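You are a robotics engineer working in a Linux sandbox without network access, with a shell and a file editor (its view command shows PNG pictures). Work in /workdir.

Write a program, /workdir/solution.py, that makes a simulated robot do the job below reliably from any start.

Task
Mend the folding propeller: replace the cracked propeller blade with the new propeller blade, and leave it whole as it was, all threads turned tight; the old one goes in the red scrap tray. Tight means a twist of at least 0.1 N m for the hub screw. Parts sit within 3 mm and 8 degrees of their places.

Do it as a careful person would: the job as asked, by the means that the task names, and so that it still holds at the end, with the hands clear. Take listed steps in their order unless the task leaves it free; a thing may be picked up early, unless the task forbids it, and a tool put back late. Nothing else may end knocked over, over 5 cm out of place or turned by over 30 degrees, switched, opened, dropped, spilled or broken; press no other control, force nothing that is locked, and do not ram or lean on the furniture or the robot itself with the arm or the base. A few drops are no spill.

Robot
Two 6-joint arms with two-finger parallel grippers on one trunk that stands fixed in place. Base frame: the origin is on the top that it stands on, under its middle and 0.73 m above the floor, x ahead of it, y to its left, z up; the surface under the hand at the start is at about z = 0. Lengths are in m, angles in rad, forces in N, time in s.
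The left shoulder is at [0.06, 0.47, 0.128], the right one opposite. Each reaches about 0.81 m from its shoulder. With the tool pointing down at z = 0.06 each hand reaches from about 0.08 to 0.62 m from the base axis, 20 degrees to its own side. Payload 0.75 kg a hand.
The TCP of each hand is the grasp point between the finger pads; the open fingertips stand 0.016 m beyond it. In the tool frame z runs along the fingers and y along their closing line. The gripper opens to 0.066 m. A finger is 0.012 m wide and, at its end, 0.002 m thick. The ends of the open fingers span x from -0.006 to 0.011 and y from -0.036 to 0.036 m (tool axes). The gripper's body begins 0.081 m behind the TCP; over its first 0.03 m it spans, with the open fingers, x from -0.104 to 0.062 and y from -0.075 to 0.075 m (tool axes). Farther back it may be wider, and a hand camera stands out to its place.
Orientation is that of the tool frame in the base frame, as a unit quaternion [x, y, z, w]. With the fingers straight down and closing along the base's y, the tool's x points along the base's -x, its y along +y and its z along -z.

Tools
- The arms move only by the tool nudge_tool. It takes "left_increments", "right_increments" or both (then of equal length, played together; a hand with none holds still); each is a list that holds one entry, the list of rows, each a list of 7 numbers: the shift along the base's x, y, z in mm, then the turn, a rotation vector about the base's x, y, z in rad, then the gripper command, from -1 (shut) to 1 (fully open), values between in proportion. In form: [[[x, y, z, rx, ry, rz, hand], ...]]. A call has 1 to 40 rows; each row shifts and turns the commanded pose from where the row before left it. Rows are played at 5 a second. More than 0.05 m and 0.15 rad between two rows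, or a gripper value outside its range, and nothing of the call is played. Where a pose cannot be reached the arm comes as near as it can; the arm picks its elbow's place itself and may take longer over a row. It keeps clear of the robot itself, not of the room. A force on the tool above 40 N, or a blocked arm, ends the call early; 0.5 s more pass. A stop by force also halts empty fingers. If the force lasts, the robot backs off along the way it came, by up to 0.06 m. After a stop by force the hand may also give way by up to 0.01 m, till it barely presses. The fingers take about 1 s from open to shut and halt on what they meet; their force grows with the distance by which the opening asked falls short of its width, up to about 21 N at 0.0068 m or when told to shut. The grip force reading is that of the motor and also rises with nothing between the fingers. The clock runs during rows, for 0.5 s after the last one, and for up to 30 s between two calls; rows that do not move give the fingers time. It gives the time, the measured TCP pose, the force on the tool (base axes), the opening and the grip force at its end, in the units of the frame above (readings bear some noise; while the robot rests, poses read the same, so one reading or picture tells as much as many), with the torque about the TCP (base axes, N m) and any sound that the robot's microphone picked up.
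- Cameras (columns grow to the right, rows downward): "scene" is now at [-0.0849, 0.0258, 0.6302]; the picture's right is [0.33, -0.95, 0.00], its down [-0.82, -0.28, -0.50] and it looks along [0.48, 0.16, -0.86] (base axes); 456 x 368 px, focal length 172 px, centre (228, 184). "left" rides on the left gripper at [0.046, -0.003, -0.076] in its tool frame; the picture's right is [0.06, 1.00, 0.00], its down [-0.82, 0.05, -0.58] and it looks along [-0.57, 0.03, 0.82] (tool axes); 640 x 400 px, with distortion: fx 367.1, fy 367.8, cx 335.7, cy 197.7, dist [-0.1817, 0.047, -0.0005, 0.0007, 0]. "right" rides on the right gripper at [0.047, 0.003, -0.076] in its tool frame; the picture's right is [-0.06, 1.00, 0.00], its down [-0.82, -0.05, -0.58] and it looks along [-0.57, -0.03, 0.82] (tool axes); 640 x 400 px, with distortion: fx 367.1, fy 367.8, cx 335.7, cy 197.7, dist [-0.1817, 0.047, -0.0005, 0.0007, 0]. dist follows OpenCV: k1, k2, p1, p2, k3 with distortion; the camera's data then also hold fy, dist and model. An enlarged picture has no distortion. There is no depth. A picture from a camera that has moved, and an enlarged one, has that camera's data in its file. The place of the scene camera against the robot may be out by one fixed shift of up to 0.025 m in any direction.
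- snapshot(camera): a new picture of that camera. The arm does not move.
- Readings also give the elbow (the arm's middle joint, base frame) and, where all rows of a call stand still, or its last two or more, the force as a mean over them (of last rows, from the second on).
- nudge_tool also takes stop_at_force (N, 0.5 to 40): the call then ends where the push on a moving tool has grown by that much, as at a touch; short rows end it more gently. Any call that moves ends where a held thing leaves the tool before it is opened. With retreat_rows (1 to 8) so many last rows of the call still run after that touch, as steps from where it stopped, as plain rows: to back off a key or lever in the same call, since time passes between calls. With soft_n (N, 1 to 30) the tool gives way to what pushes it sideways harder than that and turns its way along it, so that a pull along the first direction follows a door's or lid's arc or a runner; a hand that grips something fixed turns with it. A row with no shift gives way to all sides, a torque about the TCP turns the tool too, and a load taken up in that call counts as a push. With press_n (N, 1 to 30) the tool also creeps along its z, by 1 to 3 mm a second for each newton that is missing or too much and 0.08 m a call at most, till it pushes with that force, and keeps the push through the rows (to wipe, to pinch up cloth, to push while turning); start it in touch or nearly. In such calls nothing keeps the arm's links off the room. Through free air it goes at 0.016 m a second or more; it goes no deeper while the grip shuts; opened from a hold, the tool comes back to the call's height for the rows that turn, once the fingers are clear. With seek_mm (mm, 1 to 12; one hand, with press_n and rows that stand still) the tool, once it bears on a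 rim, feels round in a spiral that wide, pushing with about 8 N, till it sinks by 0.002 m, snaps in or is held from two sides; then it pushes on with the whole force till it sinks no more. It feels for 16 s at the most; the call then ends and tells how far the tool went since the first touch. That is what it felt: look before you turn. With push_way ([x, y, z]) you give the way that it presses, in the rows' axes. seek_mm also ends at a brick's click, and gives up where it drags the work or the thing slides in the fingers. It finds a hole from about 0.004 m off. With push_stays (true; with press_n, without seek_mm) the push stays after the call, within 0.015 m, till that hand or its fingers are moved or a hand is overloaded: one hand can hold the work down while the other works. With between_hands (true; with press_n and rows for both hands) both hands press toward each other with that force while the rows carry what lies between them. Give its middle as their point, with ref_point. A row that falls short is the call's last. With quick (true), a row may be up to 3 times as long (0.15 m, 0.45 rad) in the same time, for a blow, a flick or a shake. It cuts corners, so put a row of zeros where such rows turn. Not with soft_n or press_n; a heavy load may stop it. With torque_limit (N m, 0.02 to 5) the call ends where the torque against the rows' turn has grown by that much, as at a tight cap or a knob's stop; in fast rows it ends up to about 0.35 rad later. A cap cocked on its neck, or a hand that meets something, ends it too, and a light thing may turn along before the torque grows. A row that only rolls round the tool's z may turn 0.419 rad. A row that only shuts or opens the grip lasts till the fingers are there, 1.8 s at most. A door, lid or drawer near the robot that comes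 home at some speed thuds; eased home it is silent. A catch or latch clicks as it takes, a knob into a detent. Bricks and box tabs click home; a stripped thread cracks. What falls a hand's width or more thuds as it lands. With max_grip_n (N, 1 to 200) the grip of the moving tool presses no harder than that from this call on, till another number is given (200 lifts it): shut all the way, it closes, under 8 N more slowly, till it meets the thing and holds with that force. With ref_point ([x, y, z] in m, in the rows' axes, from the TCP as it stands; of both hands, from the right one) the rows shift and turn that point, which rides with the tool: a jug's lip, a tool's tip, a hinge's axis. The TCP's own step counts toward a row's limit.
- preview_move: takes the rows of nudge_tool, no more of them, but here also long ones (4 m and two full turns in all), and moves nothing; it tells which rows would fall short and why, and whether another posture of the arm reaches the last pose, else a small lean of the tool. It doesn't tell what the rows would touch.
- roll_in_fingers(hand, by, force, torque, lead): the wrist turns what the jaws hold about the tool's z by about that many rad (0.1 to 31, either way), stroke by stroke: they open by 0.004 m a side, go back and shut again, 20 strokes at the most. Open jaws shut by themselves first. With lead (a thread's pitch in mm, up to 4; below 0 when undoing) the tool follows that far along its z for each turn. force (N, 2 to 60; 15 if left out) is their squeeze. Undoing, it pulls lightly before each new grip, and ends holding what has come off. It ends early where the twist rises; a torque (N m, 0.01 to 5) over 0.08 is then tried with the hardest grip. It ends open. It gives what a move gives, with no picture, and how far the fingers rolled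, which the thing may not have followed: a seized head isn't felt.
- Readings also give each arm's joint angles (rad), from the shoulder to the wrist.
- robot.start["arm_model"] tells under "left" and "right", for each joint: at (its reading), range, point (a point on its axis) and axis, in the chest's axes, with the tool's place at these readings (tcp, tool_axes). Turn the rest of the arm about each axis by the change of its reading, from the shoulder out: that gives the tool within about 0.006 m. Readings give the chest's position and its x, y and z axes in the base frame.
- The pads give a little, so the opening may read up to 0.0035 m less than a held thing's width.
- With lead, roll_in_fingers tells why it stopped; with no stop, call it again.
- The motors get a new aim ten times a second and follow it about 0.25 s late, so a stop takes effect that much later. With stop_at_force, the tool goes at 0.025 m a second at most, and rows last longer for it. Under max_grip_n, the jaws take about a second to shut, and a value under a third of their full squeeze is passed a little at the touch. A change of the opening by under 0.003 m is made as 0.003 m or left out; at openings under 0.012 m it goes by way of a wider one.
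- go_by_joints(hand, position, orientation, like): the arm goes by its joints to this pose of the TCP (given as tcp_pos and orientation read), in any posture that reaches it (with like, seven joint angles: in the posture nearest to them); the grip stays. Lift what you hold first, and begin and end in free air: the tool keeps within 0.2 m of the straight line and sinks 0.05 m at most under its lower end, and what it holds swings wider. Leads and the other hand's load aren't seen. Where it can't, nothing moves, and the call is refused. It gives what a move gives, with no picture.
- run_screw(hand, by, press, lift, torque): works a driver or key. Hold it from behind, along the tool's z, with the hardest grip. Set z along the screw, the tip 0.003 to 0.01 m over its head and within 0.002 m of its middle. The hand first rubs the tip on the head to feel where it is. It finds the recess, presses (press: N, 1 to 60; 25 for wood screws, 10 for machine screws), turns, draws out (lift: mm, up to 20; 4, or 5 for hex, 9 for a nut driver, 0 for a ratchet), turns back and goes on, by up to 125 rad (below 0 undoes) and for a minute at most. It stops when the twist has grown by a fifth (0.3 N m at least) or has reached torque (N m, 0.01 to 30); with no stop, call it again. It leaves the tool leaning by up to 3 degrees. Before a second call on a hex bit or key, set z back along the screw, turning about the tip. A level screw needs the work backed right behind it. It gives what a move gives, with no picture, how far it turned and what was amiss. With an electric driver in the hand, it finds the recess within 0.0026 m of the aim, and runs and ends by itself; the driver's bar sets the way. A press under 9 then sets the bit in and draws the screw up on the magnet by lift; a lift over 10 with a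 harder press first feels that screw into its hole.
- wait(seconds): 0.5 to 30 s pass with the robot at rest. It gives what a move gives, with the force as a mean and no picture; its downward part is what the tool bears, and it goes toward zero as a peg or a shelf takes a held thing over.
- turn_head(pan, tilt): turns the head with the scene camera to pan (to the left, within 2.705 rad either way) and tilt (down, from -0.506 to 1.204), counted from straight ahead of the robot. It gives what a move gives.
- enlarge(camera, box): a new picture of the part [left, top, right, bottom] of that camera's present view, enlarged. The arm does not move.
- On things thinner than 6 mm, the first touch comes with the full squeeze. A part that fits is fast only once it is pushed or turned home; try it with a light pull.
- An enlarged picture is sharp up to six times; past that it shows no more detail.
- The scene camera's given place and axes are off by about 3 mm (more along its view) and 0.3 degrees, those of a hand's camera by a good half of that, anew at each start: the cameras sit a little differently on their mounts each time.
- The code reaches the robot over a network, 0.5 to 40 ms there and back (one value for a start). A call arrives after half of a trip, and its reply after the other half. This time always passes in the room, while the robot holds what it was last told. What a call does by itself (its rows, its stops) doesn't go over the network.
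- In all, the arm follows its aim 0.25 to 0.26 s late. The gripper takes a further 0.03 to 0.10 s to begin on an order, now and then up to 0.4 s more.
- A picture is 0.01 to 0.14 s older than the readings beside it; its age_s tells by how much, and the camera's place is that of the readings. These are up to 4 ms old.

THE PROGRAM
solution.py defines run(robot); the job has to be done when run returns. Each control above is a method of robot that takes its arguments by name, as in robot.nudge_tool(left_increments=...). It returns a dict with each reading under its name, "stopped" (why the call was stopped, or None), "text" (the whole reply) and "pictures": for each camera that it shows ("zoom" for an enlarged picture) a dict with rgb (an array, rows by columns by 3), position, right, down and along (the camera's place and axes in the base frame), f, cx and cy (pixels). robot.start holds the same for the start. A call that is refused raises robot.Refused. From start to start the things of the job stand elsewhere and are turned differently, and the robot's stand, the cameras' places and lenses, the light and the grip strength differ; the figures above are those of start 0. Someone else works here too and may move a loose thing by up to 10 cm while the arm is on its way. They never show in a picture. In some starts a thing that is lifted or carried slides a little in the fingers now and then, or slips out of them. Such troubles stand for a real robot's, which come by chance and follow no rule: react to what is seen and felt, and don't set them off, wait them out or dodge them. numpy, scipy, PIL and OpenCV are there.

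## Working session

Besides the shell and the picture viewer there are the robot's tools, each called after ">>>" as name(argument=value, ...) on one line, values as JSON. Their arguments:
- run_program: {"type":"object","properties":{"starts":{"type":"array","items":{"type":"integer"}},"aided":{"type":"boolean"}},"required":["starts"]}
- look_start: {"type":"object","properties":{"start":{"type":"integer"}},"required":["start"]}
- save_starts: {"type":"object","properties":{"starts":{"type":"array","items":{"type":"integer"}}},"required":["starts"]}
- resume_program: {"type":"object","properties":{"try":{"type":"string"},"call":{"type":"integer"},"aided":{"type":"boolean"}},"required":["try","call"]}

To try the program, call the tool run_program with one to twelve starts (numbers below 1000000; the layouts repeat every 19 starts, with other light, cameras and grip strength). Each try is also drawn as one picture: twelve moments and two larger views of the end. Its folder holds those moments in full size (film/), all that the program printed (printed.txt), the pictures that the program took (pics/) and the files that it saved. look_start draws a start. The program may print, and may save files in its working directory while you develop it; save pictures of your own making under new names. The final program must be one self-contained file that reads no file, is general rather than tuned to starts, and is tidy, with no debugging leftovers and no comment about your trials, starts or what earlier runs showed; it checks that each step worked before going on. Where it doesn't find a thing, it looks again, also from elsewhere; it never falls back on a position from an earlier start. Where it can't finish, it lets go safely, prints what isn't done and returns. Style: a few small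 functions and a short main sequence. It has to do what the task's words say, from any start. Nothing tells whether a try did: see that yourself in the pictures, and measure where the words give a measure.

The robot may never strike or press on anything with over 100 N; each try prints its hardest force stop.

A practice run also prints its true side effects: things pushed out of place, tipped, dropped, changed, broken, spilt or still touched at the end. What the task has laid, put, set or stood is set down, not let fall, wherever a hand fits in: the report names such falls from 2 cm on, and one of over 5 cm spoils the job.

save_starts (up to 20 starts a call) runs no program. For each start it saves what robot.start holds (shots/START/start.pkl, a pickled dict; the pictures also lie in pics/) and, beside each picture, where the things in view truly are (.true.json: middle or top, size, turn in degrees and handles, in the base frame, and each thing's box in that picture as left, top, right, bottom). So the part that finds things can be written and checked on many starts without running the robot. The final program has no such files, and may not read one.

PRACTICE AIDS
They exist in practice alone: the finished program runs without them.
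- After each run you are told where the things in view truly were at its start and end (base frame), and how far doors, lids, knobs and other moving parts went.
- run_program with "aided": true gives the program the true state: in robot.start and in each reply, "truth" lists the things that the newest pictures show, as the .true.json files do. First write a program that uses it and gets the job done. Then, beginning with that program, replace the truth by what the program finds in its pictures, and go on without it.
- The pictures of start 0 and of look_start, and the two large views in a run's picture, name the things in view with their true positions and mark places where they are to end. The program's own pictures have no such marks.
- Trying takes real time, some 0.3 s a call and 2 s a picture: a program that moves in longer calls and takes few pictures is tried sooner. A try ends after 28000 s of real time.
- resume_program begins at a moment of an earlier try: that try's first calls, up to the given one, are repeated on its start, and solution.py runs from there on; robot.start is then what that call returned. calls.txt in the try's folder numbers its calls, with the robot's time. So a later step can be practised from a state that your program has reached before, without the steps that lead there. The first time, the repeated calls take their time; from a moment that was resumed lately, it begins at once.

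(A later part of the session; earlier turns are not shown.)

```bash
cd /workdir && cat job.py
```

```text
# ---------------------------------------------------------------- the bench

SAFE_Z = 155
PARKED = dict(left=down(300, 330, 220, -.5), right=down(300, -330, 220, .5))
TABLE_MIDDLE = np.array([250, -30, 0])
Grip = namedtuple('Grip', 'pose width')


class Mishap(Failure):
    """A thing is not where it was thought to be, or did not stay in the fingers."""


class Bench:
    """The robot's parts and the things of the job."""

    def __init__(self, robot):
        self.robot, self.belief = robot, Belief()
        self.arms = self.left, self.right = [Arm(robot, self.belief, side) for side in ('left', 'right')]
        self.head = Head(robot, self.belief)
        self.jig = Body(self.belief, 'propeller jig', BASE + moved(CAP_SEAT, CAP), JIG_MARKS)
        self.tray = Body(self.belief, 'scrap tray', TRAY, TRAY_MARKS)
        self.cap = Body(self.belief, 'spinner cap', CAP, CAP_MARKS)
        self.plate = Body(self.belief, 'hub plate', PLATE, PLATE_MARKS)
        self.screws = [Body(self.belief, 'hub screw', SCREW) for _ in range(2)]
        self.new = Body(self.belief, 'new blade', BLADE, BLADE_MARKS + [(TIP, 'orange')])
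        self.old = Body(self.belief, 'cracked blade', BLADE, BLADE_MARKS + [(TIP, 'pale')])


def rise(arm):
    if arm.pose[2, 3] < SAFE_Z - 15:
        arm.go(overhead(arm.pose))
    if arm.lost:
        arm.sync()


def overhead(T):
    return above(T, max(SAFE_Z - T[2, 3], 0))


def travel(arm, T):
    """Takes the hand over everything on the bench to above a pose."""
    rise(arm)
    arm.swing(overhead(T))


def park(*arms):
    for arm in arms:
        if norm(minus(arm.pose, PARKED[arm.side])[:3]) > 40:
            travel(arm, PARKED[arm.side])


# ---------------------------------------------------------------- finding things

def calibrate_fingers(arm):
    """Finds where the camera sits relative to the fingertips."""
    fingers = Body(arm.belief, 'fingers', [(finger(arm.gap, side, 50), 'dark') for side in (-1, 1)])
    fingers.put(pose(), np.zeros(6), arm)
    return fit(arm.look(apply(arm.pose, (2, 0, 14)), 105, past_fingers=False), fingers)


def agrees(view, thing):
    """Whether a picture has the thing's colours at its place, as far as they show."""
    for points, colour in thing.marks:
        u = view.project(apply(thing.pose, points))
        u = u[view.shows(u)]
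        if len(u) > 2 and map_coordinates(view.colours[colour], [u[:, 1], u[:, 0]], order=1).mean() < .5:
            return False
    return True


def overview(bench):
    """The table as the head sees it, without the jig once that has been found."""
    jig = [apply(bench.jig.pose, JIG_TOP)] if bench.jig.local[:3, 3].any() else []
    return bench.head.look(TABLE_MIDDLE, 900).without(jig)


def locate(bench, thing, view):
    place, score = find(view, thing, TABLE_MIDDLE, 370)
    print('locate', thing.name, '%.2f' % score, pr(minus(place, np.eye(4))))
    if score < .7:
        raise Failure(f'the {thing.name} was not found')
    thing.put(place, lying(10, .06))
    fit(bench.head.look(place[:3, 3], 400), thing, outlines_of(bench, thing), .25)


def crack_contrast(bench, blade):
    """How much thin bright lines stand out on a blade."""
    view = bench.head.look(apply(blade, (90, 0, 0)), 200)
    ridges = cv2.morphologyEx(view.channels['light'], cv2.MORPH_TOPHAT, np.ones((9, 9)))
    u = view.project(apply(blade, grid(np.r_[60:125], np.r_[-8:9], [4])))
    return np.percentile(map_coordinates(ridges, [u[:, 1], u[:, 0]], order=1), 96)


def survey(bench):
    """Finds the jig, with the cracked blade on its -y side, and the loose things; measures the arms against them."""
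    jig = bench.jig
    for arm in bench.arms:
        calibrate_fingers(arm)
        park(arm)
    locate(bench, jig, overview(bench))
    cracks = [crack_contrast(bench, jig.pose @ flat(0, 0, 0, turn) @ BLADE_SEAT) for turn in (0, np.pi)]
    print('cracks', np.round(cracks, 2))
    if cracks[1] > cracks[0]:
        jig.put(jig.pose @ flat(0, 0, 0, np.pi), lying(15, .02))
    view = overview(bench)
    locate(bench, bench.tray, view)
    locate(bench, bench.new, view)
    hub = jig.pose[:2, 3]
    for arm, places in ((bench.left, [(230, 130), (300, 170)]), (bench.right, hub - [(90, 110), (45, 0), (30, 60)])):
        for place in places:
            travel(arm, down(*place, 165, np.arctan2(*(hub - place)[::-1])))
            fit(arm.look(), jig, least=.25)
        if arm is bench.left:
            park(arm)
    bench.cap.put(CAP_SEAT, np.zeros(6), jig)
    bench.plate.put(PLATE_SEAT, (.1, .1, .1, 0, 0, .01), jig)
    bench.old.put(BLADE_SEAT, (.4, .4, .2, .003, .003, .015), jig)
    for screw, x in zip(bench.screws, (-18, 18)):
        screw.put(pose((x, 0, 4)), np.zeros(6), bench.plate)
    return clearance(view)


def clearance(view, cell=4):
    """A function that tells how far points of the table are from anything that is not bare mat."""
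    xs, ys = np.arange(-100, 600, cell), np.arange(-520, 520, cell)
    bare = cv2.medianBlur((view.chart('mat', xs, ys, 0) > .55).astype(np.uint8), 3)
    room = cv2.distanceTransform(np.pad(bare, 1), cv2.DIST_L2, 5)[1:-1, 1:-1] * cell
    return lambda p: map_coordinates(room, [(p[..., 0] - xs[0]) / cell, (p[..., 1] - ys[0]) / cell], order=1)


def outlines_of(bench, thing):
    """The edges by which a thing is known where it is now."""
    if thing is bench.plate:
        heads = [pose((*screw.local[:2, 3], 4)) if thing.parent in bench.arms else screw.local for screw in bench.screws]
        return PLATE + [outline for head in heads for outline in moved(head, SCREW)]
    return LOOSE_BLADE if thing.outlines is BLADE and not thing.parent else thing.outlines


def sight(bench, arm, thing, point=None, width=None):
    view = arm.look(point, width)
    return fit(view, thing, outlines_of(bench, thing), .25) and (bool(thing.parent) or agrees(view, thing))


# ---------------------------------------------------------------- choosing places and grips

def blade_grip(x, width, yaw=0, pitch=0):
    height = 3 if x == 0 else -.5
    return Grip(down(x, 0, height + 6 * abs(np.sin(pitch)), yaw, pitch) @ pose((0, 0, -16)), width)


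CAP_GRIP, PLATE_GRIP, RING_GRIP = Grip(down(0, 0, 33), 28), Grip(down(1.5, 0, 22), 15), blade_grip(0, 24)
BLADE_GRIPS = [blade_grip(x, width, flip + skew, pitch)
               for x, width, skews in ((0, 24, (0, .35, -.35)), (23, 21, [0]), (135, 22, [0]))
               for pitch in (0, .25, -.25, .45, -.45) for skew in skews for flip in (0, np.pi)]


def hand_hits(T, points):
    x, y, z = apply(inv(T), points).T
    body = (z < -75) & (x > -110) & (x < 70) & (np.abs(y) < 82)
    camera = (z < -55) & (x > 15) & (x < 75) & (np.abs(y) < 30)
    fingers = (z < 16) & (np.abs(x - 3) < 17 - .3 * z) & (np.abs(y) < 32 - .4 * z)
    return np.any(body | camera | fingers)


def workable(bench, arm, places, grip, margin=1.):
    """Those places of a thing at which the arm can come down with this grip."""
    jig_top = apply(bench.jig.pose, JIG_TOP)
    for place in places[arm.may_reach(places @ grip.pose)]:
        T = place @ grip.pose
        if not hand_hits(T, jig_top) and arm.plan(T, margin) is not None and arm.plan(overhead(T), .5) is not None:
            yield place


def can_take(bench, arm, places, grip, margin=1.):
    return next(workable(bench, arm, places, grip, margin), None) is not None


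def parking_spot(bench, room, part, grip):
    """A bare spot for a round part, in easy reach of the right arm and out of the way of the blades."""
    spots = grid(np.arange(100, 560, 10), np.arange(-480, -130, 10), [0])
    reach = norm(spots[:, :2] - bench.right.pivots[0, :2], axis=1)
    merit = (np.minimum(room(spots), 60) - .04 * np.abs(reach - 380)) * (reach > 280)
    for other, distance in ((bench.jig, 150), (bench.cap, 100)):
        merit[norm(spots - other.pose[:3, 3] * [1, 1, 0], axis=1) < distance] = 0
    places = np.array([flat(*spots[i], yaw_of(part.pose)) for i in np.argsort(-merit) if merit[i] > 30])
    for place in workable(bench, bench.right, places.reshape(-1, 4, 4), grip):
        return place
    raise Failure(f'there is no room to put the {part.name} down')


def relay_spots(bench, room):
    """Bare places for a blade, the best first, where the right arm may take it by the ring."""
    yaws = np.radians(np.arange(-180, 180, 15))
    spots = np.array([flat(x, y, 0, yaw) for x in range(140, 340, 8) for y in range(-140, 100, 12) for yaw in yaws])
    spots = spots[bench.right.may_reach(spots @ RING_GRIP.pose)]
    axis = np.stack([spots[:, :3, 3] + x * spots[:, :3, 0] for x in range(0, 169, 21)])
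    margin = (room(axis) - np.c_[[22, 14, 16, 16, 16, 16, 14, 10, 4]]).min(0)
    merit = np.minimum(margin, 25) - .15 * norm(axis[0] - (235, 0, 0), axis=1)
    return spots[[i for i in np.argsort(-merit) if margin[i] > 8]]


def tray_spots(bench):
    return np.array([bench.tray.pose @ flat(0, 0, 4, turn) @ pose((-78, 0, 0)) for turn in (0, np.pi)])


def choose_grip(bench, arms, sources, targets, ring_arm=None):
    """An arm, a grip and a target such that the grip works at a source and there, as the ring arm's does too."""
    for margin in (2, 1):
        for grip in BLADE_GRIPS:
            for arm in (arm for arm in arms if can_take(bench, arm, sources, grip, margin)):
                for target in workable(bench, arm, targets, grip, margin):
                    if not ring_arm or can_take(bench, ring_arm, target[None], RING_GRIP, margin):
                        return arm, grip, target
    return None


# ---------------------------------------------------------------- taking, putting down, fitting

def check_hold(arm, thing, width):
    if not width - 4 < arm.gap < width + 2:
        raise Mishap(f'the {thing.name} is not in the fingers')


def take(bench, arm, thing, grip, lift=25):
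    """Goes down to a thing while watching it, grips it and lifts it."""
    hand = lambda height=0: above(thing.pose @ grip.pose, height)
    park(*(other for other in bench.arms if other is not arm))
    arm.opening = FULL_OPEN
    travel(arm, hand())
    for height, width in ((None, None), (55, None), (22, 95)):
        if height:
            arm.opening = grip.width + (12 if width else 30)
            arm.go(hand(height))
        if not sight(bench, arm, thing, apply(hand(), (0, 0, 12)) if width else None, width):
            raise Mishap(f'the {thing.name} is not where it was')
    arm.go(hand(6), 8)
    arm.trim(hand(5), 1.5, tries=2)
    arm.press(hand())
    if abs(arm.pose[2, 3] - hand()[2, 3]) > 1.2:
        arm.trim(hand(), 1, tries=1)
    show(arm, 'at', hand())
    arm.jaws(0)
    show(arm, 'shut', hand())
    check_hold(arm, thing, grip.width)
    local = inv(arm.pose) @ thing.pose
    local[1, 3] -= apply(local @ grip.pose, (0, 0, 0))[1]
    thing.put(local, (1, .4, 1, .01, .02, .03), arm)
    arm.go(above(arm.pose, lift), 4)
    check_hold(arm, thing, grip.width)


def examine(bench, arm, thing, grip):
    """Measures how a thing sits in the fingers; it may have slid."""
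    check_hold(arm, thing, grip.width)
    thing.put(thing.local, (2, .4, 2, .008, .04, .04), arm)
    views = [(None, None)] * (thing.outlines is BLADE) + [(apply(arm.pose, (0, 0, 12)), 95)]
    for point, width in views:
        sight(bench, arm, thing, point, width)
    print('in hand', pr(minus(inv(thing.local), grip.pose)))


def set_down(bench, arm, thing, grip, place):
    """Carries a held thing to a place on a level surface and lets go of it there."""
    hand = lambda height: above(place, height) @ inv(thing.local)
    travel(arm, hand(0))
    arm.go(hand(30))
    examine(bench, arm, thing, grip)
    arm.go(hand(12), 8)
    arm.trim(hand(9), 2.5, tries=2)
    arm.press(hand(-1.5), 3)
    show(arm, 'set', hand(0))
    arm.jaws(grip.width + 9)
    thing.put(flat(*thing.pose[:2, 3], place[2, 3], yaw_of(thing.pose)), lying(3, .04))
    arm.go(above(arm.pose, 25), 6)
    rise(arm)


def watch_hub(bench, thing):
    """Measures a held part and the hub under it in one picture, and a blade's tip against its fork."""
    arm, jig = bench.right, bench.jig
    if thing is bench.new:
        tip = arm.look(apply(thing.pose, (135, 0, 0)), 110)
        fit(tip, thing, BLADE[2:], .2)
        fit(tip.without([apply(thing.pose, BLADE[2][0])]), jig, FORK, .2)
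    view = arm.look(apply(jig.pose, (0, 0, 70)), 95)
    fit(view, thing, BLADE[:2] if thing is bench.new else outlines_of(bench, thing), .2)
    fit(view.without(hull for hull, _ in placed(thing, thing.outlines)), jig, BARE_HUB, .2)


def mount(bench, thing, grip, seat, entry, push):
    """Lowers a held part over its peg, which it meets so many mm above its seat, and pushes it home."""
    arm = bench.right
    hand = lambda height: above(bench.jig.pose @ seat, height) @ inv(thing.local)
    height = lambda: (inv(bench.jig.pose @ seat) @ thing.pose)[2, 3]
    tell = lambda tag: print(tag, pr(minus(thing.pose, bench.jig.pose @ seat)), arm.reply['right_wrist_force'], st(bench.robot, thing.name[-5:])[-2:])
    travel(arm, hand(entry + 20))
    arm.go(hand(entry + 20))
    examine(bench, arm, thing, grip)
    watch_hub(bench, thing)
    for attempt in range(14):
        aside = .35 * np.sqrt(attempt) * np.array([-np.sin(2.4 * attempt - 2.4), -np.cos(2.4 * attempt - 2.4)])
        arm.go(hand(entry + 5), 5)
        check_hold(arm, thing, grip.width)
        thing.put(thing.local, (.3, .1, .3, .003, .015, .005), arm)
        watch_hub(bench, thing)
        arm.trim(flat(*aside) @ hand(entry + 3), .9, thing.local[:3, 3])
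        arm.press(above(arm.pose, entry - 7 - height()))
        arm.wiggle()
        tell('in')
        if height() < entry - 4.5:
            arm.press(above(arm.pose, -push - height()), 3)
            tell('seated')
            if height() < 3:
                break
    else:
        raise Failure(f'the {thing.name} does not go onto the hub')
    arm.press(arm.pose)
    arm.jaws(grip.width + 10)
    thing.put(seat, (.4, .4, .3, .003, .003, .03), bench.jig)
    arm.go(above(arm.pose, 30), 5)
    sight(bench, arm, thing, apply(thing.pose, (0, 0, 8)), 100)
    tell('left')


# ---------------------------------------------------------------- the screws

SWEEP, SCREW_GAP, THREAD = .55, 18, 6.7


def screw_grip(bench, screw, height):
    """The tool's pose at the middle of a stroke, with the fingertips so high above the plate."""
    x = screw.local[0, 3]
    return bench.plate.pose @ down(x, 0, 19.2 + height, np.pi * (x > 0)) @ pose((1.5, 0, 0))


def reach_screw(bench, screw, height):
    arm, hand = bench.right, lambda extra: screw_grip(bench, screw, height + extra)
    arm.opening = SCREW_GAP
    travel(arm, hand(0))
    fit(arm.look(), bench.jig, BASE + moved(PLATE_SEAT, PLATE), .25)
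    for extra in (24, 11):
        arm.go(hand(extra))
        sight(bench, arm, bench.plate, apply(bench.plate.pose, (0, 0, 10)), 75)
    arm.go(hand(1), 4)
    arm.trim(hand(1))


def strokes(bench, screw, way, height, count):
    """Rolls the head between the fingers, clockwise if the way is positive; gives the turns that the hand made."""
    arm, T = bench.right, screw_grip(bench, screw, height)
    room = arm.limits[5] + [.06, -.06] - arm.plan(T, 0)[5]
    first, last = np.clip([-SWEEP, SWEEP], *room)[::way]
    start, sweep = T @ pose(turn=(0, 0, first)), last - first
    if arm.lost:
        arm.jaws(SCREW_GAP)
        reach_screw(bench, screw, max(height, 0))
    if norm(minus(start, arm.pose) * [1, 1, .7, 20, 20, 20]) > 1.:
        arm.press(start, 25) if height < .5 else arm.go(start)
    back = [(0, SCREW_GAP), (-sweep, SCREW_GAP), (0, SCREW_GAP)]
    arm.roll(*([(0, 0), (sweep, 0), (0, 0)] + back) * (count - 1), (0, 0), (sweep, 0), (0, 0), rate=.4)
    twist = -way * np.array(arm.reply['right_moment']) @ arm.pose[:3, 2]
    if not arm.lost:
        arm.roll(*back, rate=.4)
    return count * abs(sweep) / (2 * np.pi), twist


def head_height(bench, screw):
    """How far a screw's head stands above the plate."""
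    arm, plate = bench.right, bench.plate
    view = arm.look(apply(screw.pose, (0, 0, 2)), 60)
    fit(view, plate, least=.2)
    screw.put(screw.local, (.15, .15, 3, 0, 0, 0), plate)
    fit(view, screw, least=.2)
    return screw.local[2, 3] - 4


def undo(bench, screw):
    """Runs a screw out of its thread; it stays standing in the plate."""
    reach_screw(bench, screw, .5)
    turns, _ = strokes(bench, screw, -1, -1, 4)
    while turns < THREAD + .6:
        turns += strokes(bench, screw, -1, np.clip(turns - 2, .5, THREAD - 2), 4)[0]
    screw.local[2, 3] = 4 + THREAD
    print('undone', st(bench.robot))


def tighten(bench, screw):
    """Runs a screw in and pulls it tight with the fingertips on the plate."""
    reach_screw(bench, screw, THREAD - 2)
    turns, firm = 0, 0
    while firm < 3 and turns < THREAD + 4:
        near = turns > THREAD - .8
        made, twist = strokes(bench, screw, 1, max(THREAD - 2.5 - turns, -1), 1 if near else 4)
        turns, firm = turns + made, firm + (twist > .09)
        print('  %.1f tw %.2f' % (turns, twist), pr(minus(bench.right.pose, screw_grip(bench, screw, 0)))[:20], st(bench.robot))
    screw.local[2, 3] = 4


# ---------------------------------------------------------------- the job

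def take_off(bench, room, part, grip, lift):
    place = parking_spot(bench, room, part, grip)
    take(bench, bench.right, part, grip, lift)
    set_down(bench, bench.right, part, grip, place)


def scrap(bench, room):
    old, right = bench.old, bench.right
    place = next(workable(bench, right, tray_spots(bench), RING_GRIP), None)
    if place is None:
        place = choose_grip(bench, [bench.left], tray_spots(bench), relay_spots(bench, room), right)[2]
    take(bench, right, old, RING_GRIP)
    set_down(bench, right, old, RING_GRIP, place)
    if place[2, 3] < 2:
        arm, grip, place = choose_grip(bench, [bench.left], old.pose[None], tray_spots(bench))
        travel(arm, down(*(bench.tray.pose[:2, 3] - (90, 0)), 165))
        fit(arm.look(), bench.tray)
        park(right)
        take(bench, arm, old, grip)
        place = next(workable(bench, arm, tray_spots(bench), grip))
        set_down(bench, arm, old, grip, place)


def fit_new_blade(bench, room):
    new, right = bench.new, bench.right
    if not can_take(bench, right, new.pose[None], RING_GRIP):
        arm, grip, place = choose_grip(bench, bench.arms, new.pose[None], relay_spots(bench, room), right)
        take(bench, arm, new, grip)
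        set_down(bench, arm, new, grip, place)
    take(bench, right, new, RING_GRIP)
    mount(bench, new, RING_GRIP, BLADE_SEAT, 9.7, 1.5)
```

```bash
cd /workdir && cat dev.py && echo ------- && cat e_full.py && echo ------- && cat e.py && echo ------- && cat drv.py e_drv.py && ls tools runs | tr '\n' ' '
```

```text
import pickle, sys
np.set_printoptions(precision=3,suppress=True,linewidth=170)
NS=[0];LOUD=[1]
def pr(d): return str(np.round(np.r_[d[:3],np.degrees(d[3:])],1))
def save(v,outlines=(),name='o',pts=None):
    im=np.clip(v.image,0,255).astype(np.uint8).copy();im[v.clear==0]=im[v.clear==0]//2+np.uint8([60,0,60])
    for V,ch in outlines:
        for u in v.outline(V)[1]: cv2.circle(im,tuple(int(a*16) for a in u),8,(255,255,0),-1,cv2.LINE_AA,4)
    if pts is not None:
        for u in v.project(np.atleast_2d(pts)): cv2.circle(im,tuple(int(a*16) for a in u),24,(255,0,255),-1,cv2.LINE_AA,4)
    NS[0]+=1;cv2.imwrite('v%03d_%s.png'%(NS[0],name.replace(' ','_')),im[:,:,::-1])
_fit=fit
def fit(view,body,outlines=None,least=.4):
    A=inv(view.eye.pose)@body.pose;B=body.pose;ok=_fit(view,body,outlines,least);ol=placed(body,outlines or body.outlines);n=m=0;px=max(.6,.25*view.focal[0]/norm(ol[0][0].mean(0)-view.eye.pose[:3,3]))
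    for h,c in ol:
        _,u,nn=view.outline(h);o,g=view.edges(c,u,nn,2+px);n+=len(u);m+=int((g&(abs(o)<.4+px)).sum())
    if LOUD[0]:
        save(view,ol,body.name);print('  fit%d'%NS[0],body.name,ok,m,n,'rel',pr(minus(inv(view.eye.pose)@body.pose,A)),'at',pr(minus(body.pose,np.eye(4))))
    return ok
def show(a,tag='',T=None):
    r=a.reply;print(tag,a.side[0],'t%.0f'%r['time_s'],pr(minus(a.pose,down(0,0,0) if T is None else T)),'F',np.array(r[a.side+'_wrist_force']),'gap %.1f'%a.gap,(r['stopped'] or '')[:90],r.get('heard') or '')
def truths(robot,cam='scene'): return robot.snapshot(camera=cam).get('truth',[])
def truth(robot,*names,cam='scene'):
    for t in truths(robot,cam):
        if any(n in t['name'] for n in names): print('   T',t['name'],t.get('centre'),'yaw',t['yaw'],'tilt',t.get('tilt'),t.get('foot_top_z'))
class _P(pickle.Pickler):
    def persistent_id(s,o):
        if hasattr(o,'Refused') and not isinstance(o,type): return 'robot'
        if isinstance(o,type) and o.__name__ in globals() and globals()[o.__name__] is o and o.__module__ not in sys.modules: return o.__name__
        if isinstance(o,type) and o.__name__ in ('Belief','Body','View','Head','Arm','Bench'): return o.__name__
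def keep(obj,name='state'): _P(open(name+'.pkl','wb')).dump(obj)
def restore(robot,f):
    u=pickle.Unpickler(open('/workdir/runs/'+f,'rb'))
    class U(pickle.Unpickler):
        def persistent_load(s,k): return robot if k=='robot' else globals()[k]
    return U(open('/workdir/runs/'+f,'rb')).load()
_take=Arm.take
def _t(s,r):
    if r.get('stopped') or r.get('heard'): print('  !!',s.side,'t%.1f'%r['time_s'],(r.get('stopped') or '')[:110],r.get('heard') or '')
    return _take(s,r)
Arm.take=_t

import builtins
_log=open('log.txt','w') if __name__!='solution' and 'OFF' not in globals() else None
def print(*a,**k):
    builtins.print(*a,**k,file=_log or sys.stdout,flush=True)
def st(robot,name='hub screw',cam='right'):
    return [(np.round(np.array(a['centre'])*1e3).astype(int).tolist(),int(a['yaw']),a['tilt']) for a in robot.snapshot(camera=cam).get('truth',[]) if name in a['name']]
def again(robot,f,side='right',opening=0):
    b=restore(robot,f);b.robot=robot
    for a in b.arms:
        a.take(robot.start);a.lost=True
        if not hasattr(a,'sag'): a.sag,a.band=SAG,FRICTION_BAND
        a.aim=a.q+a.sag
    getattr(b,side).opening=opening
    return b
class Eye:
    def __init__(s,T): s.pose=T
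ND=[0]
def dump(b,view,screw,tag):
    ND[0]+=1;v=dict(view.__dict__);v['eye']=view.eye.pose;v.pop('channels',0);v.pop('colours',0);v['image']=np.clip(v['image'],0,255).astype(np.uint8)
    t=st(b.robot);pickle.dump(dict(view=v,plate=b.plate.pose,screw=screw.local.copy(),truth=t,tag=tag),open('d%03d.pkl'%ND[0],'wb'));return t
-------
def stages(b,room):
    R=b.right
    def plate_on():
        take(b,R,b.plate,PLATE_GRIP)
        mount(b,b.plate,PLATE_GRIP,PLATE_SEAT,27,1.5)
        for s in b.screws: s.local[2,3]=4+THREAD
    def cap_on():
        take(b,R,b.cap,CAP_GRIP)
        mount(b,b.cap,CAP_GRIP,CAP_SEAT,24,12)
    return [('cap',lambda:take_off(b,room,b.cap,CAP_GRIP,45)),('undo',lambda:[undo(b,s) for s in b.screws]),
     ('plate',lambda:take_off(b,room,b.plate,PLATE_GRIP,40)),('scrap',lambda:(park(*b.arms),scrap(b,clearance(overview(b))))),
     ('new',lambda:(park(*b.arms),fit_new_blade(b,clearance(overview(b))))),('plate_on',plate_on),('tighten',lambda:[tighten(b,s) for s in b.screws]),('cap_on',cap_on),('park',lambda:park(*b.arms))]
def run(robot,resume=None):
    if resume: b=restore(robot,resume[0]+'/'+resume[1]+'.pkl');room=None
    else: b=Bench(robot);room=survey(b)
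    todo=stages(b,room)
    if resume: todo=todo[[n for n,_ in todo].index(resume[1]):]
    for name,f in todo:
        r=robot.wait(seconds=.5);print('=====',name,r['time_s']);keep(b,name)
        f()
        print([(a['name'][:9],np.round(np.array(a['centre'])*1e3).astype(int).tolist(),int(a['yaw']),a['tilt']) for a in robot.snapshot(camera='scene').get('truth',[]) if any(n in a['name'] for n in ('er blade','hub','spinner'))])
-------
def tighten(bench, screw):
    reach_screw(bench, screw, THREAD - 2);R=bench.right
    turns, firm = 0, 0
    while firm < 4 and turns < THREAD + 3.5:
        near = turns > THREAD - 1.5
        made, twist = strokes(bench, screw, 1, max(THREAD - 2.5 - turns, -2), 2 if near else 4)
        turns, firm = turns + made, firm + (twist > .09)
        v=R.look(apply(bench.plate.pose,(screw.local[0,3]*.7,0,8)),60);fit(v,bench.plate,PLATE,.2)
        print('  %.1f tw %.2f' % (turns, twist), pr(minus(R.pose, screw_grip(bench, screw, 0))[:3]), dump(bench,v,screw,'work'))
    screw.local[2, 3] = 4
def side(b):
    R=b.right;travel(R,b.jig.pose@down(-45,0,140,0));R.go(b.jig.pose@down(-45,0,115,0));v=R.look(apply(b.plate.pose,(0,0,8)),75);fit(v,b.plate,PLATE,.2);dump(b,v,b.screws[0],'side')
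def run(robot):
    b=again(robot,'070_start10/new.pkl');R=b.right;new=b.new;grip=RING_GRIP;seat=BLADE_SEAT
    new.outlines=b.old.outlines=BLADE;LOUD[0]=0
    for a in b.arms: b.belief.fade(a.slot,1,np.r_[OFFSET_SIGMA/5,FLEX_SIGMA]);b.belief.fade(a.eye.slot,1,[1,1,1,0,0,0])
    calibrate_fingers(R)
    new.put(inv(grip.pose),(1,.4,1,.01,.02,.03),R);R.sync()
    mount(b,new,grip,seat,9.7,2)
    for s in b.screws: s.local[2,3]=11
    take(b,R,b.plate,PLATE_GRIP)
    mount(b,b.plate,PLATE_GRIP,PLATE_SEAT,27,2)
    print(st(robot),robot.wait(seconds=.5)['time_s']);keep(b,'tighten')
    side(b)
    for s in b.screws: tighten(b,s);rise(R)
    side(b)
    print(robot.wait(seconds=.5)['time_s']);keep(b,'cap_on');LOUD[0]=1
    take(b,R,b.cap,CAP_GRIP)
    mount(b,b.cap,CAP_GRIP,CAP_SEAT,24,12)
    park(R)
-------
UP=pose(turn=(0,np.pi/2,0))@pose((-157,0,0))
COLLAR=[(handle([(-20, 12.2), (-8, 13.3), (-2, 12), (2, 7)])+(55,0,-15.5),'yellow')]
STRIP=[(np.vstack([grid([110],(-3,3),(-.1,.1)),grid([153.5],(-2.75,2.75),(-.1,.1))]),'dark')]
def syaw(robot,y,last=[0]):
    for a in robot.snapshot(camera='right')['truth']:
        if a['name']=='hub screw' and abs(a['centre'][1]*1e3-y)<12: last[0]=int(a['yaw'])
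    return last[0]
def drv_pick(robot,b):
    R=b.right;D=b.driver;D.outlines=DRIVER;R.opening=66
    R.go(above(R.pose,60));R.swing(D.pose@down(-75,0,110));D.put(D.pose,lying(4,.05));sight(R,D,least=.2)
    G=down(-50,0,17.5,0,-.3)@pose((0,0,-7))
    R.go(D.pose@G@pose((0,0,-35)));show(R,'pre',D.pose@G);sight(R,D,least=.2);R.go(D.pose@G,8);R.trim(D.pose@G,2,tries=2)
    R.jaws(44);R.jaws(0);show(R,'shut',D.pose@G);D.put(inv(down(0,0,0,0,-.3)@pose((0,0,-8))),(2,.7,2,0,.05,.09),R);D.local=D.local@pose((-5,0,0));R.go(above(R.pose,30),6);R.go(above(R.pose,90));assert R.gap>20
def drv_set(robot,b,y,yaw=-60):
    R=b.right;D=b.driver
    S=lambda z,x=0:b.jig.pose@flat(x,y,z,np.radians(yaw))@UP@inv(D.local)
    P=lambda:apply(D.pose,(157,0,0))
    R.sync(S(150));R.go(S(130));R.go(S(105,-8));sight(R,b.jig,HUB+BASE,least=.2)
    fit(R.look(apply(D.pose,(130,0,0)),200),D,COLLAR+STRIP,.15);R.go(S(95,-10))
    for w in (70,25): v=R.look(P(),w);fit(v,D,STRIP,.2);fit(v,b.jig,HUB[1:],.2)
    R.go(S(86));tip=apply(D.local,(157,0,0));LOUD[0]=0
    for z in (84,81,79,77.5,76):
        R.trim(S(z),.7,tip,tries=4 if z>80 else 1);v=R.look(P(),25);fit(v,b.jig,HUB[1:],.2)
    save(v,placed(D,STRIP),pts=P())
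    H=lambda p:b.jig.pose@down(0,y,78+152,np.radians(yaw),p)@pose((0,0,-8))
    k=dict(press_n=6,push_way=[0,0,-1])
    R.play([R.q]*3,**k);R.follow([H(p) for p in np.linspace(1.27,0,29)],**k)
    Q=b.jig.pose[:3,3]+(0,y,80)
    for i in range(4):
        fit(R.look(Q,50),b.jig,HUB[1:],.2);T=H(0);T[2,3]=R.pose[2,3];R.follow([R.pose,plus(R.pose,.6*minus(T,R.pose))])
    show(R,'pre',T);save(R.look(Q,40));R.aim=R.q
def drv_log(robot,b,y,d,n):
    R=b.right;o=[]
    for i in range(n):
        R.roll((d,0));o.append('%d:%.0f'%(syaw(robot,b.jig.pose[1,3]+y),-100*np.array(R.reply['right_moment'])@R.read[:3,2]))
    print(' '.join(o),R.reply['right_wrist_force'],R.gap)
UP=pose(turn=(0,np.pi/2,0))@pose((-157,0,0))
COLLAR=[(handle([(-20, 12.2), (-8, 13.3), (-2, 12), (2, 7)])+(55,0,-15.5),'yellow')]
STRIP=[(np.vstack([grid([110],(-3,3),(-.1,.1)),grid([153.5],(-2.75,2.75),(-.1,.1))]),'dark')]
def st(robot,b,tag):
    R=b.right;D=b.driver;r=R.reply;F=np.array(r['right_wrist_force'])
    t=robot.snapshot(camera='right')['truth']
    print(tag,'tip',apply(inv(b.jig.pose)@D.pose,(157,0,0)).round(1),'yaw %.0f'%np.degrees(np.arctan2(D.pose[1,2],D.pose[0,2])),'F',F,'lag',((R.aim-R.q)*1e3).round(0),'%.1f'%R.gap,[a['yaw'] for a in t if a['name']=='hub screw'],[(a['centre'],a['tilt']) for a in t if 'driver' in a['name']])
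def run(robot):
    b=restore(robot,'056_start10/state.pkl');R=b.right
    def ya(): return [int(a['yaw']) for a in robot.snapshot(camera='right')['truth'] if a['name']=='hub screw'][-1]
    for d,n in((-.035,26),(.035,26)):
        o=[]
        for i in range(n):
            R.roll((d,0));o.append('%d:%.0f/%.0f'%(ya(),(R.aim[5]-R.q[5])*1e3,-100*np.array(R.reply['right_moment'])@R.read[:3,2]))
        print(' '.join(o),R.reply['right_wrist_force'],R.pose[2,3])
runs: 002_start0 003_start0 004_start0 005_start0 006_start0 007_start0 008_start0 009_start0 010_start0 011_start0 011_start1 011_start2 012_start1 012_start2 013_start0 014_start0 015_start0 016_start0 017_start0 018_start0 019_start0 020_start0 021_start0 022_start0 023_start0 024_start0 025_start0 026_start0 027_start0 028_start0 029_start0 030_start0 031_start0 032_start0 033_start0 034_start0 035_start0 036_start0 037_start0 038_start0 039_start0 040_start0 041_start10 042_start10 043_start10 044_start10 045_start10 046_start10 047_start10 048_start10 049_start10 050_start10 051_start10 052_start10 053_start10 054_start10 055_start10 056_start10 057_start10 058_start10 059_start10 060_start10 061_start10 062_start10 063_start10 064_start10 065_start0 065_start10 065_start3 066_start10 067_start10 068_start0 068_start13 068_start4 068_start5 069_start13 070_start0 070_start1 070_start10 070_start3 071_start10 072_start10 073_start10 074_start10 075_start10 076_start10 077_start10 078_start10 079_start10 080_start10  tools: ef.py kin.py mont.py off.py plan.py vis.py 
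```

```bash
cd /workdir && ls runs/080_start10 | head -50 | tr '\n' ' '; echo; cat runs/080_start10/log.txt | cut -c1-150 | tr -s ' ' | grep -v '^ fit.*True' | head -70; sed -n '/^def run/,$p' runs/061_start10/solution.py; sed -n 838,846p runs/080_start10/calls.txt | cut -c1-200
```

```text
calls.txt cap_on.pkl d001.pkl d002.pkl d003.pkl d004.pkl d005.pkl d006.pkl d007.pkl d008.pkl d009.pkl d010.pkl d011.pkl d012.pkl d013.pkl d014.pkl d015.pkl d016.pkl d017.pkl d018.pkl d019.pkl d020.pkl d021.pkl d022.pkl d023.pkl d024.pkl d025.pkl d026.pkl d027.pkl d028.pkl d029.pkl d030.pkl d031.pkl d032.pkl d033.pkl d034.pkl d035.pkl d036.pkl d037.pkl d038.pkl d039.pkl d040.pkl d041.pkl d042.pkl d043.pkl d044.pkl d045.pkl d046.pkl d047.pkl film 
in hand [-0.8 0.1 0.2 -0. -0.2 -1.2]
in [ 0.4 -0.1 2.2 -0.7 -0. -0. ] [0.0, -1.7, -3.1] [([304, -196, 70], -91, 0), ([423, 118, 9], -91, 0)]
seated [-0.1 -0.4 -1.7 -0.5 -0.1 -0. ] [-2.8, -5.2, -2.5] [([304, -196, 67], -91, 0), ([423, 118, 9], -91, 0)]
left [-0.1 -0.1 -0.1 0. -0. -1. ] [2.2, 4.1, 1.3] [([304, -196, 67], -91, 0), ([423, 118, 9], -91, 0)]
at r t624 [-0.8 -0.1 -0.2 -0.1 0.2 0.2] F [ 0. -0.6 -3.8] gap 27.0 
shut r t625 [-0.8 -0.4 -0.2 -0.1 0.2 0.1] F [ 0.4 -0.7 0. ] gap 13.7 
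in hand [-0.2 -0. 0.1 0.2 1.1 -1.1]
in [-0.3 0.3 17.5 -0.2 0.2 -0.1] [0.5, 1.5, -3.0] [([305, -100, 99], -91, 1)]
seated [ 0.7 1. -0.9 -0.1 0. -0. ] [-3.6, -4.9, -3.0] [([305, -100, 80], -91, 1)]
left [ 0.1 0.3 -0.1 -0. -0. -0. ] [1.8, 3.3, -0.8] [([305, -100, 80], -91, 0)]
[([305, -82, 79], -127, 0), ([305, -118, 79], 123, 0)] 653.8
 0.7 tw 0.06 [ 0. -0.1 2.6] [([305, -82, 79], -127, 0), ([305, -118, 78], -126, 0)]
 1.4 tw 0.02 [ 0.1 -0.4 2.9] [([305, -82, 79], -127, 0), ([305, -118, 77], -15, 0)]
 2.1 tw 0.00 [ 0.1 -0.2 3.3] [([305, -82, 79], -127, 0), ([305, -118, 77], 100, 0)]
 2.8 tw 0.02 [ 0.1 -0.2 4.2] [([305, -82, 79], -127, 0), ([305, -118, 76], -146, 0)]
 3.5 tw -0.04 [-0.1 1.1 4.1] [([305, -82, 79], -127, 0), ([305, -118, 75], -35, 0)]
 4.2 tw 0.01 [-0.5 -0.1 2. ] [([305, -82, 79], -127, 0), ([305, -118, 74], 73, 0)]
 4.9 tw 0.06 [-0.6 0.3 0.8] [([305, -82, 79], -127, 0), ([305, -118, 74], -173, 0)]
 5.6 tw 0.07 [-0.4 0.7 0.5] [([305, -82, 79], -127, 0), ([305, -118, 73], -60, 0)]
 6.0 tw 0.06 [-0.2 0.9 0.4] [([305, -82, 79], -127, 0), ([305, -118, 73], 175, 0)]
 6.3 tw 0.14 [-0.5 1. 0.4] [([305, -82, 79], -127, 0), ([305, -118, 73], 94, 0)]
 6.7 tw 0.09 [-0.5 1.2 0.3] [([305, -82, 79], -127, 0), ([305, -118, 72], 54, 0)]
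 7.0 tw 0.16 [-1. 2.2 0.2] [([305, -82, 79], -127, 0), ([305, -118, 72], 32, 0)]
 7.4 tw 0.13 [-0.1 1.2 0.3] [([305, -82, 79], -127, 0), ([305, -118, 72], 32, 0)]
 7.7 tw 0.06 [-0.2 1.5 0.3] [([305, -82, 79], -127, 0), ([305, -118, 72], 32, 0)]
 8.1 tw 0.09 [-0.4 1.6 -0.1] [([305, -82, 79], -127, 0), ([305, -118, 73], 32, 0)]
 8.4 tw 0.04 [-1.1 1. 0.2] [([305, -82, 79], -127, 0), ([305, -118, 72], 32, 0)]
 8.8 tw 0.03 [-0.3 1.6 1.2] [([305, -82, 79], -127, 0), ([305, -118, 73], 32, 0)]
 9.1 tw 0.01 [-0.7 1.3 -0. ] [([305, -82, 79], -127, 0), ([305, -118, 73], 32, 0)]
 9.5 tw 0.10 [-0.5 1.4 0.3] [([305, -82, 79], -127, 0), ([305, -118, 72], 32, 0)]
 0.6 tw 0.05 [-0.5 -1. 3.8] [([305, -82, 78], 20, 0), ([305, -118, 73], 32, 0)]
 1.2 tw 0.07 [ 0.1 -0. 3.7] [([305, -82, 77], 152, 0), ([305, -118, 73], 32, 0)]
 1.8 tw 0.01 [-0.5 -0.2 3.9] [([305, -82, 77], -60, 0), ([305, -118, 73], 32, 0)]
 2.4 tw 0.00 [-0.6 0. 2.4] [([305, -82, 76], 72, 0), ([305, -118, 73], 32, 0)]
 3.0 tw -0.04 [-0. 0.2 2.5] [([305, -82, 76], -146, 0), ([305, -118, 73], 32, 0)]
 3.6 tw -0.00 [ 0.1 -0. 2.2] [([305, -82, 75], -1, 0), ([305, -118, 73], 32, 0)]
 4.2 tw 0.12 [ 0.2 -0.3 1.3] [([305, -82, 74], 142, 0), ([305, -118, 73], 32, 0)]
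 4.8 tw 0.05 [0.5 0.1 1.3] [([305, -82, 74], -72, 0), ([305, -118, 73], 32, 0)]
 5.4 tw -0.00 [0.4 0.6 0.8] [([305, -82, 73], 71, 0)]
 5.7 tw 0.03 [-1.9 2.9 0. ] [([305, -82, 73], -42, 0), ([305, -118, 72], 33, 0)]
 6.0 tw -0.01 [0.3 1.3 0.6] [([305, -82, 73], -119, 0)]
 !! right t1043.6 stopped in row 15 (right hand): the held thing left the tool; the commanded pose is now the measured one 
 6.3 tw -0.01 [-0.1 6.1 1.5] []
 !! right t1067.8 stopped in row 15 (right hand): the held thing left the tool; the commanded pose is now the measured one 
 6.6 tw 0.01 [0.5 5.6 0.9] []
 !! right t1090.7 stopped in row 15 (right hand): the held thing left the tool; the commanded pose is now the measured one 
 6.9 tw 0.01 [-4.1 4.9 0.9] []
 7.2 tw 0.03 [-0.6 0.4 -0.4] [([305, -82, 73], 167, 0), ([305, -118, 73], 33, 0)]
 7.5 tw 0.11 [-1.2 0.3 -0.3] [([305, -82, 73], 164, 0), ([305, -118, 73], 33, 0)]
 !! right t1131.1 stopped in row 15 (right hand): the held thing left the tool; the commanded pose is now the measured one 
 7.8 tw 0.02 [-4.3 4.8 1.1] []
 !! right t1153.7 stopped in row 15 (right hand): the held thing left the tool; the commanded pose is now the measured one 
 8.1 tw 0.03 [-2.1 6.2 1.9] []
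 8.4 tw 0.08 [-0.4 -0.7 -0.2] [([305, -82, 73], 160, 0), ([305, -118, 73], 34, 0)]
 !! right t1185.9 stopped in row 15 (right hand): the held thing left the tool; the commanded pose is now the measured one 
 8.7 tw 0.05 [0.2 6.1 1.5] []
 !! right t1205.3 stopped in row 5 (right hand): the held thing left the tool; the commanded pose is now the measured one 
 9.0 tw 0.06 [-3.1 5.7 0.2] []
 !! right t1226.8 stopped in row 4 (right hand): the held thing left the tool; the commanded pose is now the measured one 
 9.3 tw -0.01 [-3.8 5.7 0.3] []
 9.6 tw 0.13 [-0. 0.4 0.3] [([305, -82, 73], 159, 0), ([305, -118, 73], 35, 0)]
 !! right t1259.7 stopped in row 15 (right hand): the held thing left the tool; the commanded pose is now the measured one 
 9.9 tw 0.06 [0.4 6.1 0.9] []
 !! right t1284.3 stopped in row 15 (right hand): the held thing left the tool; the commanded pose is now the measured one 
 10.2 tw -0.01 [2.5 5.4 2.1] []
 !! right t1302.5 stopped in row 4 (right hand): the held thing left the tool; the commanded pose is now the measured one 
 10.5 tw -0.01 [-4.1 4.8 -0.6] []
1314.0
at r t1328 [ 0.8 -0.2 -0.6 -0. -0.1 0.1] F [ 6.9 1.5 -0.9] gap 40.0 
shut r t1329 [ 0.3 0. -0.6 0. 0. 0.1] F [2.9 1.2 0. ] gap 25.7 
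def run(robot):
    b=restore(robot,'053_start10/state.pkl');R=b.right;J=b.jig
    R.jaws(18);G=down(0,-19.5,91,np.pi/2+.5)
    R.go(J.pose@above(G,2));R.go(J.pose@above(G,-3),3);R.jaws(0);R.roll((.96,0),rate=.08);R.jaws(18);print(syaw(robot,-118))
    drv_pick(robot,b);drv_set(robot,b,-18);keep(b)
    drv_log(robot,b,-18,-.07,40)
838 1311.8 s nudge_tool
839 1312.8 s wait
840 1312.8 s enlarge
841 1312.9 s snapshot
842 1314.0 s wait
843 1315.3 s nudge_tool
844 1318.7 s nudge_tool
845 1319.8 s wait
846 1319.8 s snapshot
```

```bash
cd /workdir && sed -n '/    def take(self, reply)/,/^# ----/p' runs/061_start10/solution.py | head -120; tail -12 runs/061_start10/printed.txt | cut -c1-400
```

```text
    def take(self, reply):
        self.reply, self.joints = reply, np.array(reply[self.side + '_joint angles'])[JOINTS]
        self.read = pose(1000 * np.array(reply[self.side + '_tcp_pos']),
                         Rotation.from_quat(reply[self.side + '_orientation']).as_rotvec())
        self.q, self.gap = self.inverse(self.read, self.joints), 1000 * reply[self.side + '_finger_gap']
        return reply

    def look(self, point=None, width=None, blinds=None):
        """A picture of the hand's camera, enlarged round a point if one is given."""
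        if point is None:
            picture = self.robot.snapshot(camera=self.side)['pictures'][self.side]
        else:
            picture = self.robot.enlarge(camera=self.side, box=zoom_box(self.wide, point, width))['pictures']['zoom']
        self.q = self.inverse(camera_pose(picture) @ inv(self.mount), self.q)
        keep = np.exp(-norm((self.q - self.q_seen) * [1, 1, 1, 1, 1, .3]) / .5 - .02)
        self.belief.fade(self.slot[6:], keep, FLEX_SIGMA * np.sqrt(1 - keep ** 2))
        self.error[6:] *= keep
        self.q_seen = self.q
        if blinds is None:
            blinds = [apply(self.pose, finger(self.gap, side, 72, .7)) for side in (-1, 1)]
        return View(picture, self.eye, self.gains, blinds)

    def rows(self, aims, openings):
        poses = [self.forward(aim)[0] for aim in [self.aim, *aims]]
        return [[*map(float, minus(B, A)), float(np.clip(2 * opening / FULL_OPEN - 1, -1, 1))]
                for A, B, opening in zip(poses, poses[1:], openings)]

    def send(self, aims, openings=None, **options):
        """Plays a list of joint aims; gives the reason of an early stop, if any."""
        openings = openings or [self.opening] * len(aims)
        for i in range(0, len(aims), 40):
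            rows = self.rows(aims[i:i + 40], openings[i:i + 40])
            stop = self.take(self.robot.nudge_tool(**{self.side + '_increments': [rows]}, **options))['stopped']
            self.aim, self.opening = self.q if stop else aims[i:i + 40][-1], openings[i:i + 40][-1]
            if stop:
                return stop
        return None

    def sync(self, T=None):
        """Moves by the joints, through free air, after which the aim is known exactly."""
        self.aim = self.q if T is None else self.plan(T, 0)
        T = self.forward(self.aim)[0]
        self.take(self.robot.go_by_joints(hand=self.side, position=list(T[:3, 3] / 1000),
                                          orientation=list(Rotation.from_matrix(T[:3, :3]).as_quat()),
                                          like=list(np.insert(self.aim, 2, 0))))
        self.lead = np.zeros(6)

    def solve(self, T, q):
        return self.inverse(T, q + self.offset) - self.offset

    def plan(self, T, margin=1.):
        """The joint angles for a pose, or None where it is not in easy reach."""
        q = self.solve(T, np.array([.9, .2, 1.4, 0, 1.4, 0]))
        q[5] = wrap(q[5])
        room = margin * np.array([.025, .1, .1, .1, .08, .05])
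        within = np.all((q > self.limits[:, 0] + room) & (q < self.limits[:, 1] - room)) and q[2] > STRAIGHT_ELBOW
        return q if within and norm(minus(T, self.forward(q + self.offset)[0])) < .01 else None

    def play(self, qs, **options):
        """Runs through joint angles, with each aim ahead of its joint by the friction band."""
        start, joints, lead = self.q, self.joints, self.lead
        sag, aims = self.aim - start - lead * FRICTION_BAND, []
        for before, q in zip([start, *qs], qs):
            lead = np.clip(lead + (q - before) / .0005, -1, 1)
            aims.append(q + sag + lead * FRICTION_BAND)
        stop = self.send(aims, **options)
        moved = self.joints - joints
        stuck = np.clip((self.aim - sag - start - moved) / FRICTION_BAND, -1, 1)
        self.lead = np.where((np.abs(moved) > .004) & (moved * lead > 0), lead, stuck)
        return stop

    def line(self, T, step):
        A, qs = self.pose, [self.q]
        way = minus(T, A)
        count = int(np.ceil(max(norm(way[:3]) / step, norm(way[3:]) / .1, 1)))
        for share in np.arange(1, count + 1) / count:
            qs.append(self.solve(plus(A, way * share), qs[-1]))
        return qs[1:]

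    def go(self, T, step=25, **options):
        return self.play(self.line(T, step), **options)

    def follow(self, poses, **options):
        """Makes the steps between these poses from where the hand is, even if something holds it up."""
        qs = [self.solve(poses[0], self.q)]
        for T in poses[1:]:
            qs.append(self.solve(T, qs[-1]))
        return self.play([self.q + q - qs[0] for q in qs[1:]], **options)

    def swing(self, T, step=30):
        """Goes to a pose in free air on a line in joint space, which stays within the joints' limits."""
        q = self.plan(T, .3)
        if q is None:
            raise Failure(f'the {self.side} arm cannot reach {T[:3, 3].round()}')
        poses = [self.forward(between)[0] for between in np.linspace(self.q, q, 9)]
        ways = np.array([minus(B, A) for A, B in zip(poses, poses[1:])])
        count = int(8 * max(norm(ways[:, :3], axis=1).max() / step, norm(ways[:, 3:], axis=1).max() / .11)) + 1
        stop = self.play(list(np.linspace(self.q, q, count + 1)[1:]))
        if stop or np.abs(self.q - q).max() > .06:
            raise Failure(f'the {self.side} arm was held up on its way: {stop}')

    def trim(self, T, slack=1., point=(0, 0, 0), tries=6):
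        """Closes in on a pose, each time with the few joints that do so best; tells whether it got there."""
        weight = 1 / (slack * np.array([.4, .4, .8, .01, .01, .01]))
        subsets = [[j for j in range(6) if bits >> j & 1] for bits in range(1, 64)]
        for attempt in range(tries + 1):
            now, J = self.jacobian(self.q + self.offset, point)
            miss, J = minus(T @ pose(point), now) * weight, J * weight[:, None]
            if norm(miss) < 1.3 or attempt == tries or norm(miss[:3] / weight[:3]) > 15:
                return norm(miss) < 3
            options = []
            for use in subsets:
                step = np.zeros(6)
                step[use] = solve(J[:, use].T @ J[:, use] + np.eye(len(use)) / .03 ** 2, J[:, use].T @ miss)
                jitter = JITTER * np.where(step * self.lead > .8 * np.abs(step), 1, 1.5)
                cost = norm(miss - J @ step) ** 2 + norm(step / .03) ** 2 + norm((J * jitter)[:, use]) ** 2
                options.append((cost, tuple(step)))
            self.play([self.q + min(options)[1]])

    def roll(self, *moves, rate=.14, **options):
  fit1 screwdriver True 95 190 rel [ 2.7 -1.8  1.2  0.3 -1.3  2.1] at [ 148.  -231.9   -0.5    0.    -0.    98.5]
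pre r t127 [ -0.4 -12.1  32.7  -0.4  -0.1  -0.2] F [0.8 1.2 6.2] gap 65.7  
  fit2 screwdriver True 108 217 rel [-1.4 -0.7  1.2  0.1  0.1 -0.1] at [ 149.3 -230.3   -0.5    0.    -0.    98.6]
shut r t132 [ 1.7 -0.1  1.7  1.  -0.4 -0.4] F [3.2 4.2 0. ] gap 32.0  
  fit3 jig True 115 179 rel [ 3.6 -1.4 -1.8  0.1  0.4 -0.4] at [ 313.8 -101.5    0.3   -0.1   -0.1    0.1]
  fit4 screwdriver True 50 108 rel [ 0.2 -0.9  0.7  3.4  0.4 -0.5] at [ 303.  -118.2  256.    48.3   83.6  -46.1]
  fit5 screwdriver True 46 79 rel [ 0.  -0.1 -0.1 -0.1 -0.   0. ] at [ 304.7 -118.6  252.7   47.    81.   -46.6]
  fit6 jig True 170 234 rel [ 0.7  0.8 -0.1 -0.1  0.1  0.1] at [ 313.7 -101.6    0.3   -0.1   -0.1    0.1]
  fit7 screwdriver True 44 82 rel [ 0. -0. -0. -0. -0.  0.] at [ 304.2 -118.6  253.2   46.9   81.   -46.5]
  fit8 jig True 176 237 rel [-0.1 -0.1  0.   0.  -0.  -0. ] at [ 313.7 -101.6    0.3   -0.1   -0.1    0.1]
pre r t162 [ 7.3 -3.3 -0.2 -0.3 -0.3 -0.6] F [ 6.   3.5 13.6] gap 31.6  
-137:-16 -137:-16 -137:-43 -136:-37 -136:-50 -135:-57 -131:-58 -127:-54 -122:-45 -118:-42 -114:-38 -109:-39 -105:-28 -101:-23 -96:-18 -92:-16 -88:-10 -83:-6 -79:-6 -75:-6 -71:-2 -67:-2 -63:-4 -59:-2 -55:-0 -51:-6 -46:-8 -43:1 -39:-5 -35:0 -30:-4 -26:-4 -22:-7 -19:-5 -14:-2 -10:2 -6:-4 -2:-6 2:-3 6:-4 [-4.0, -6.6, 7.5] 29.9
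```

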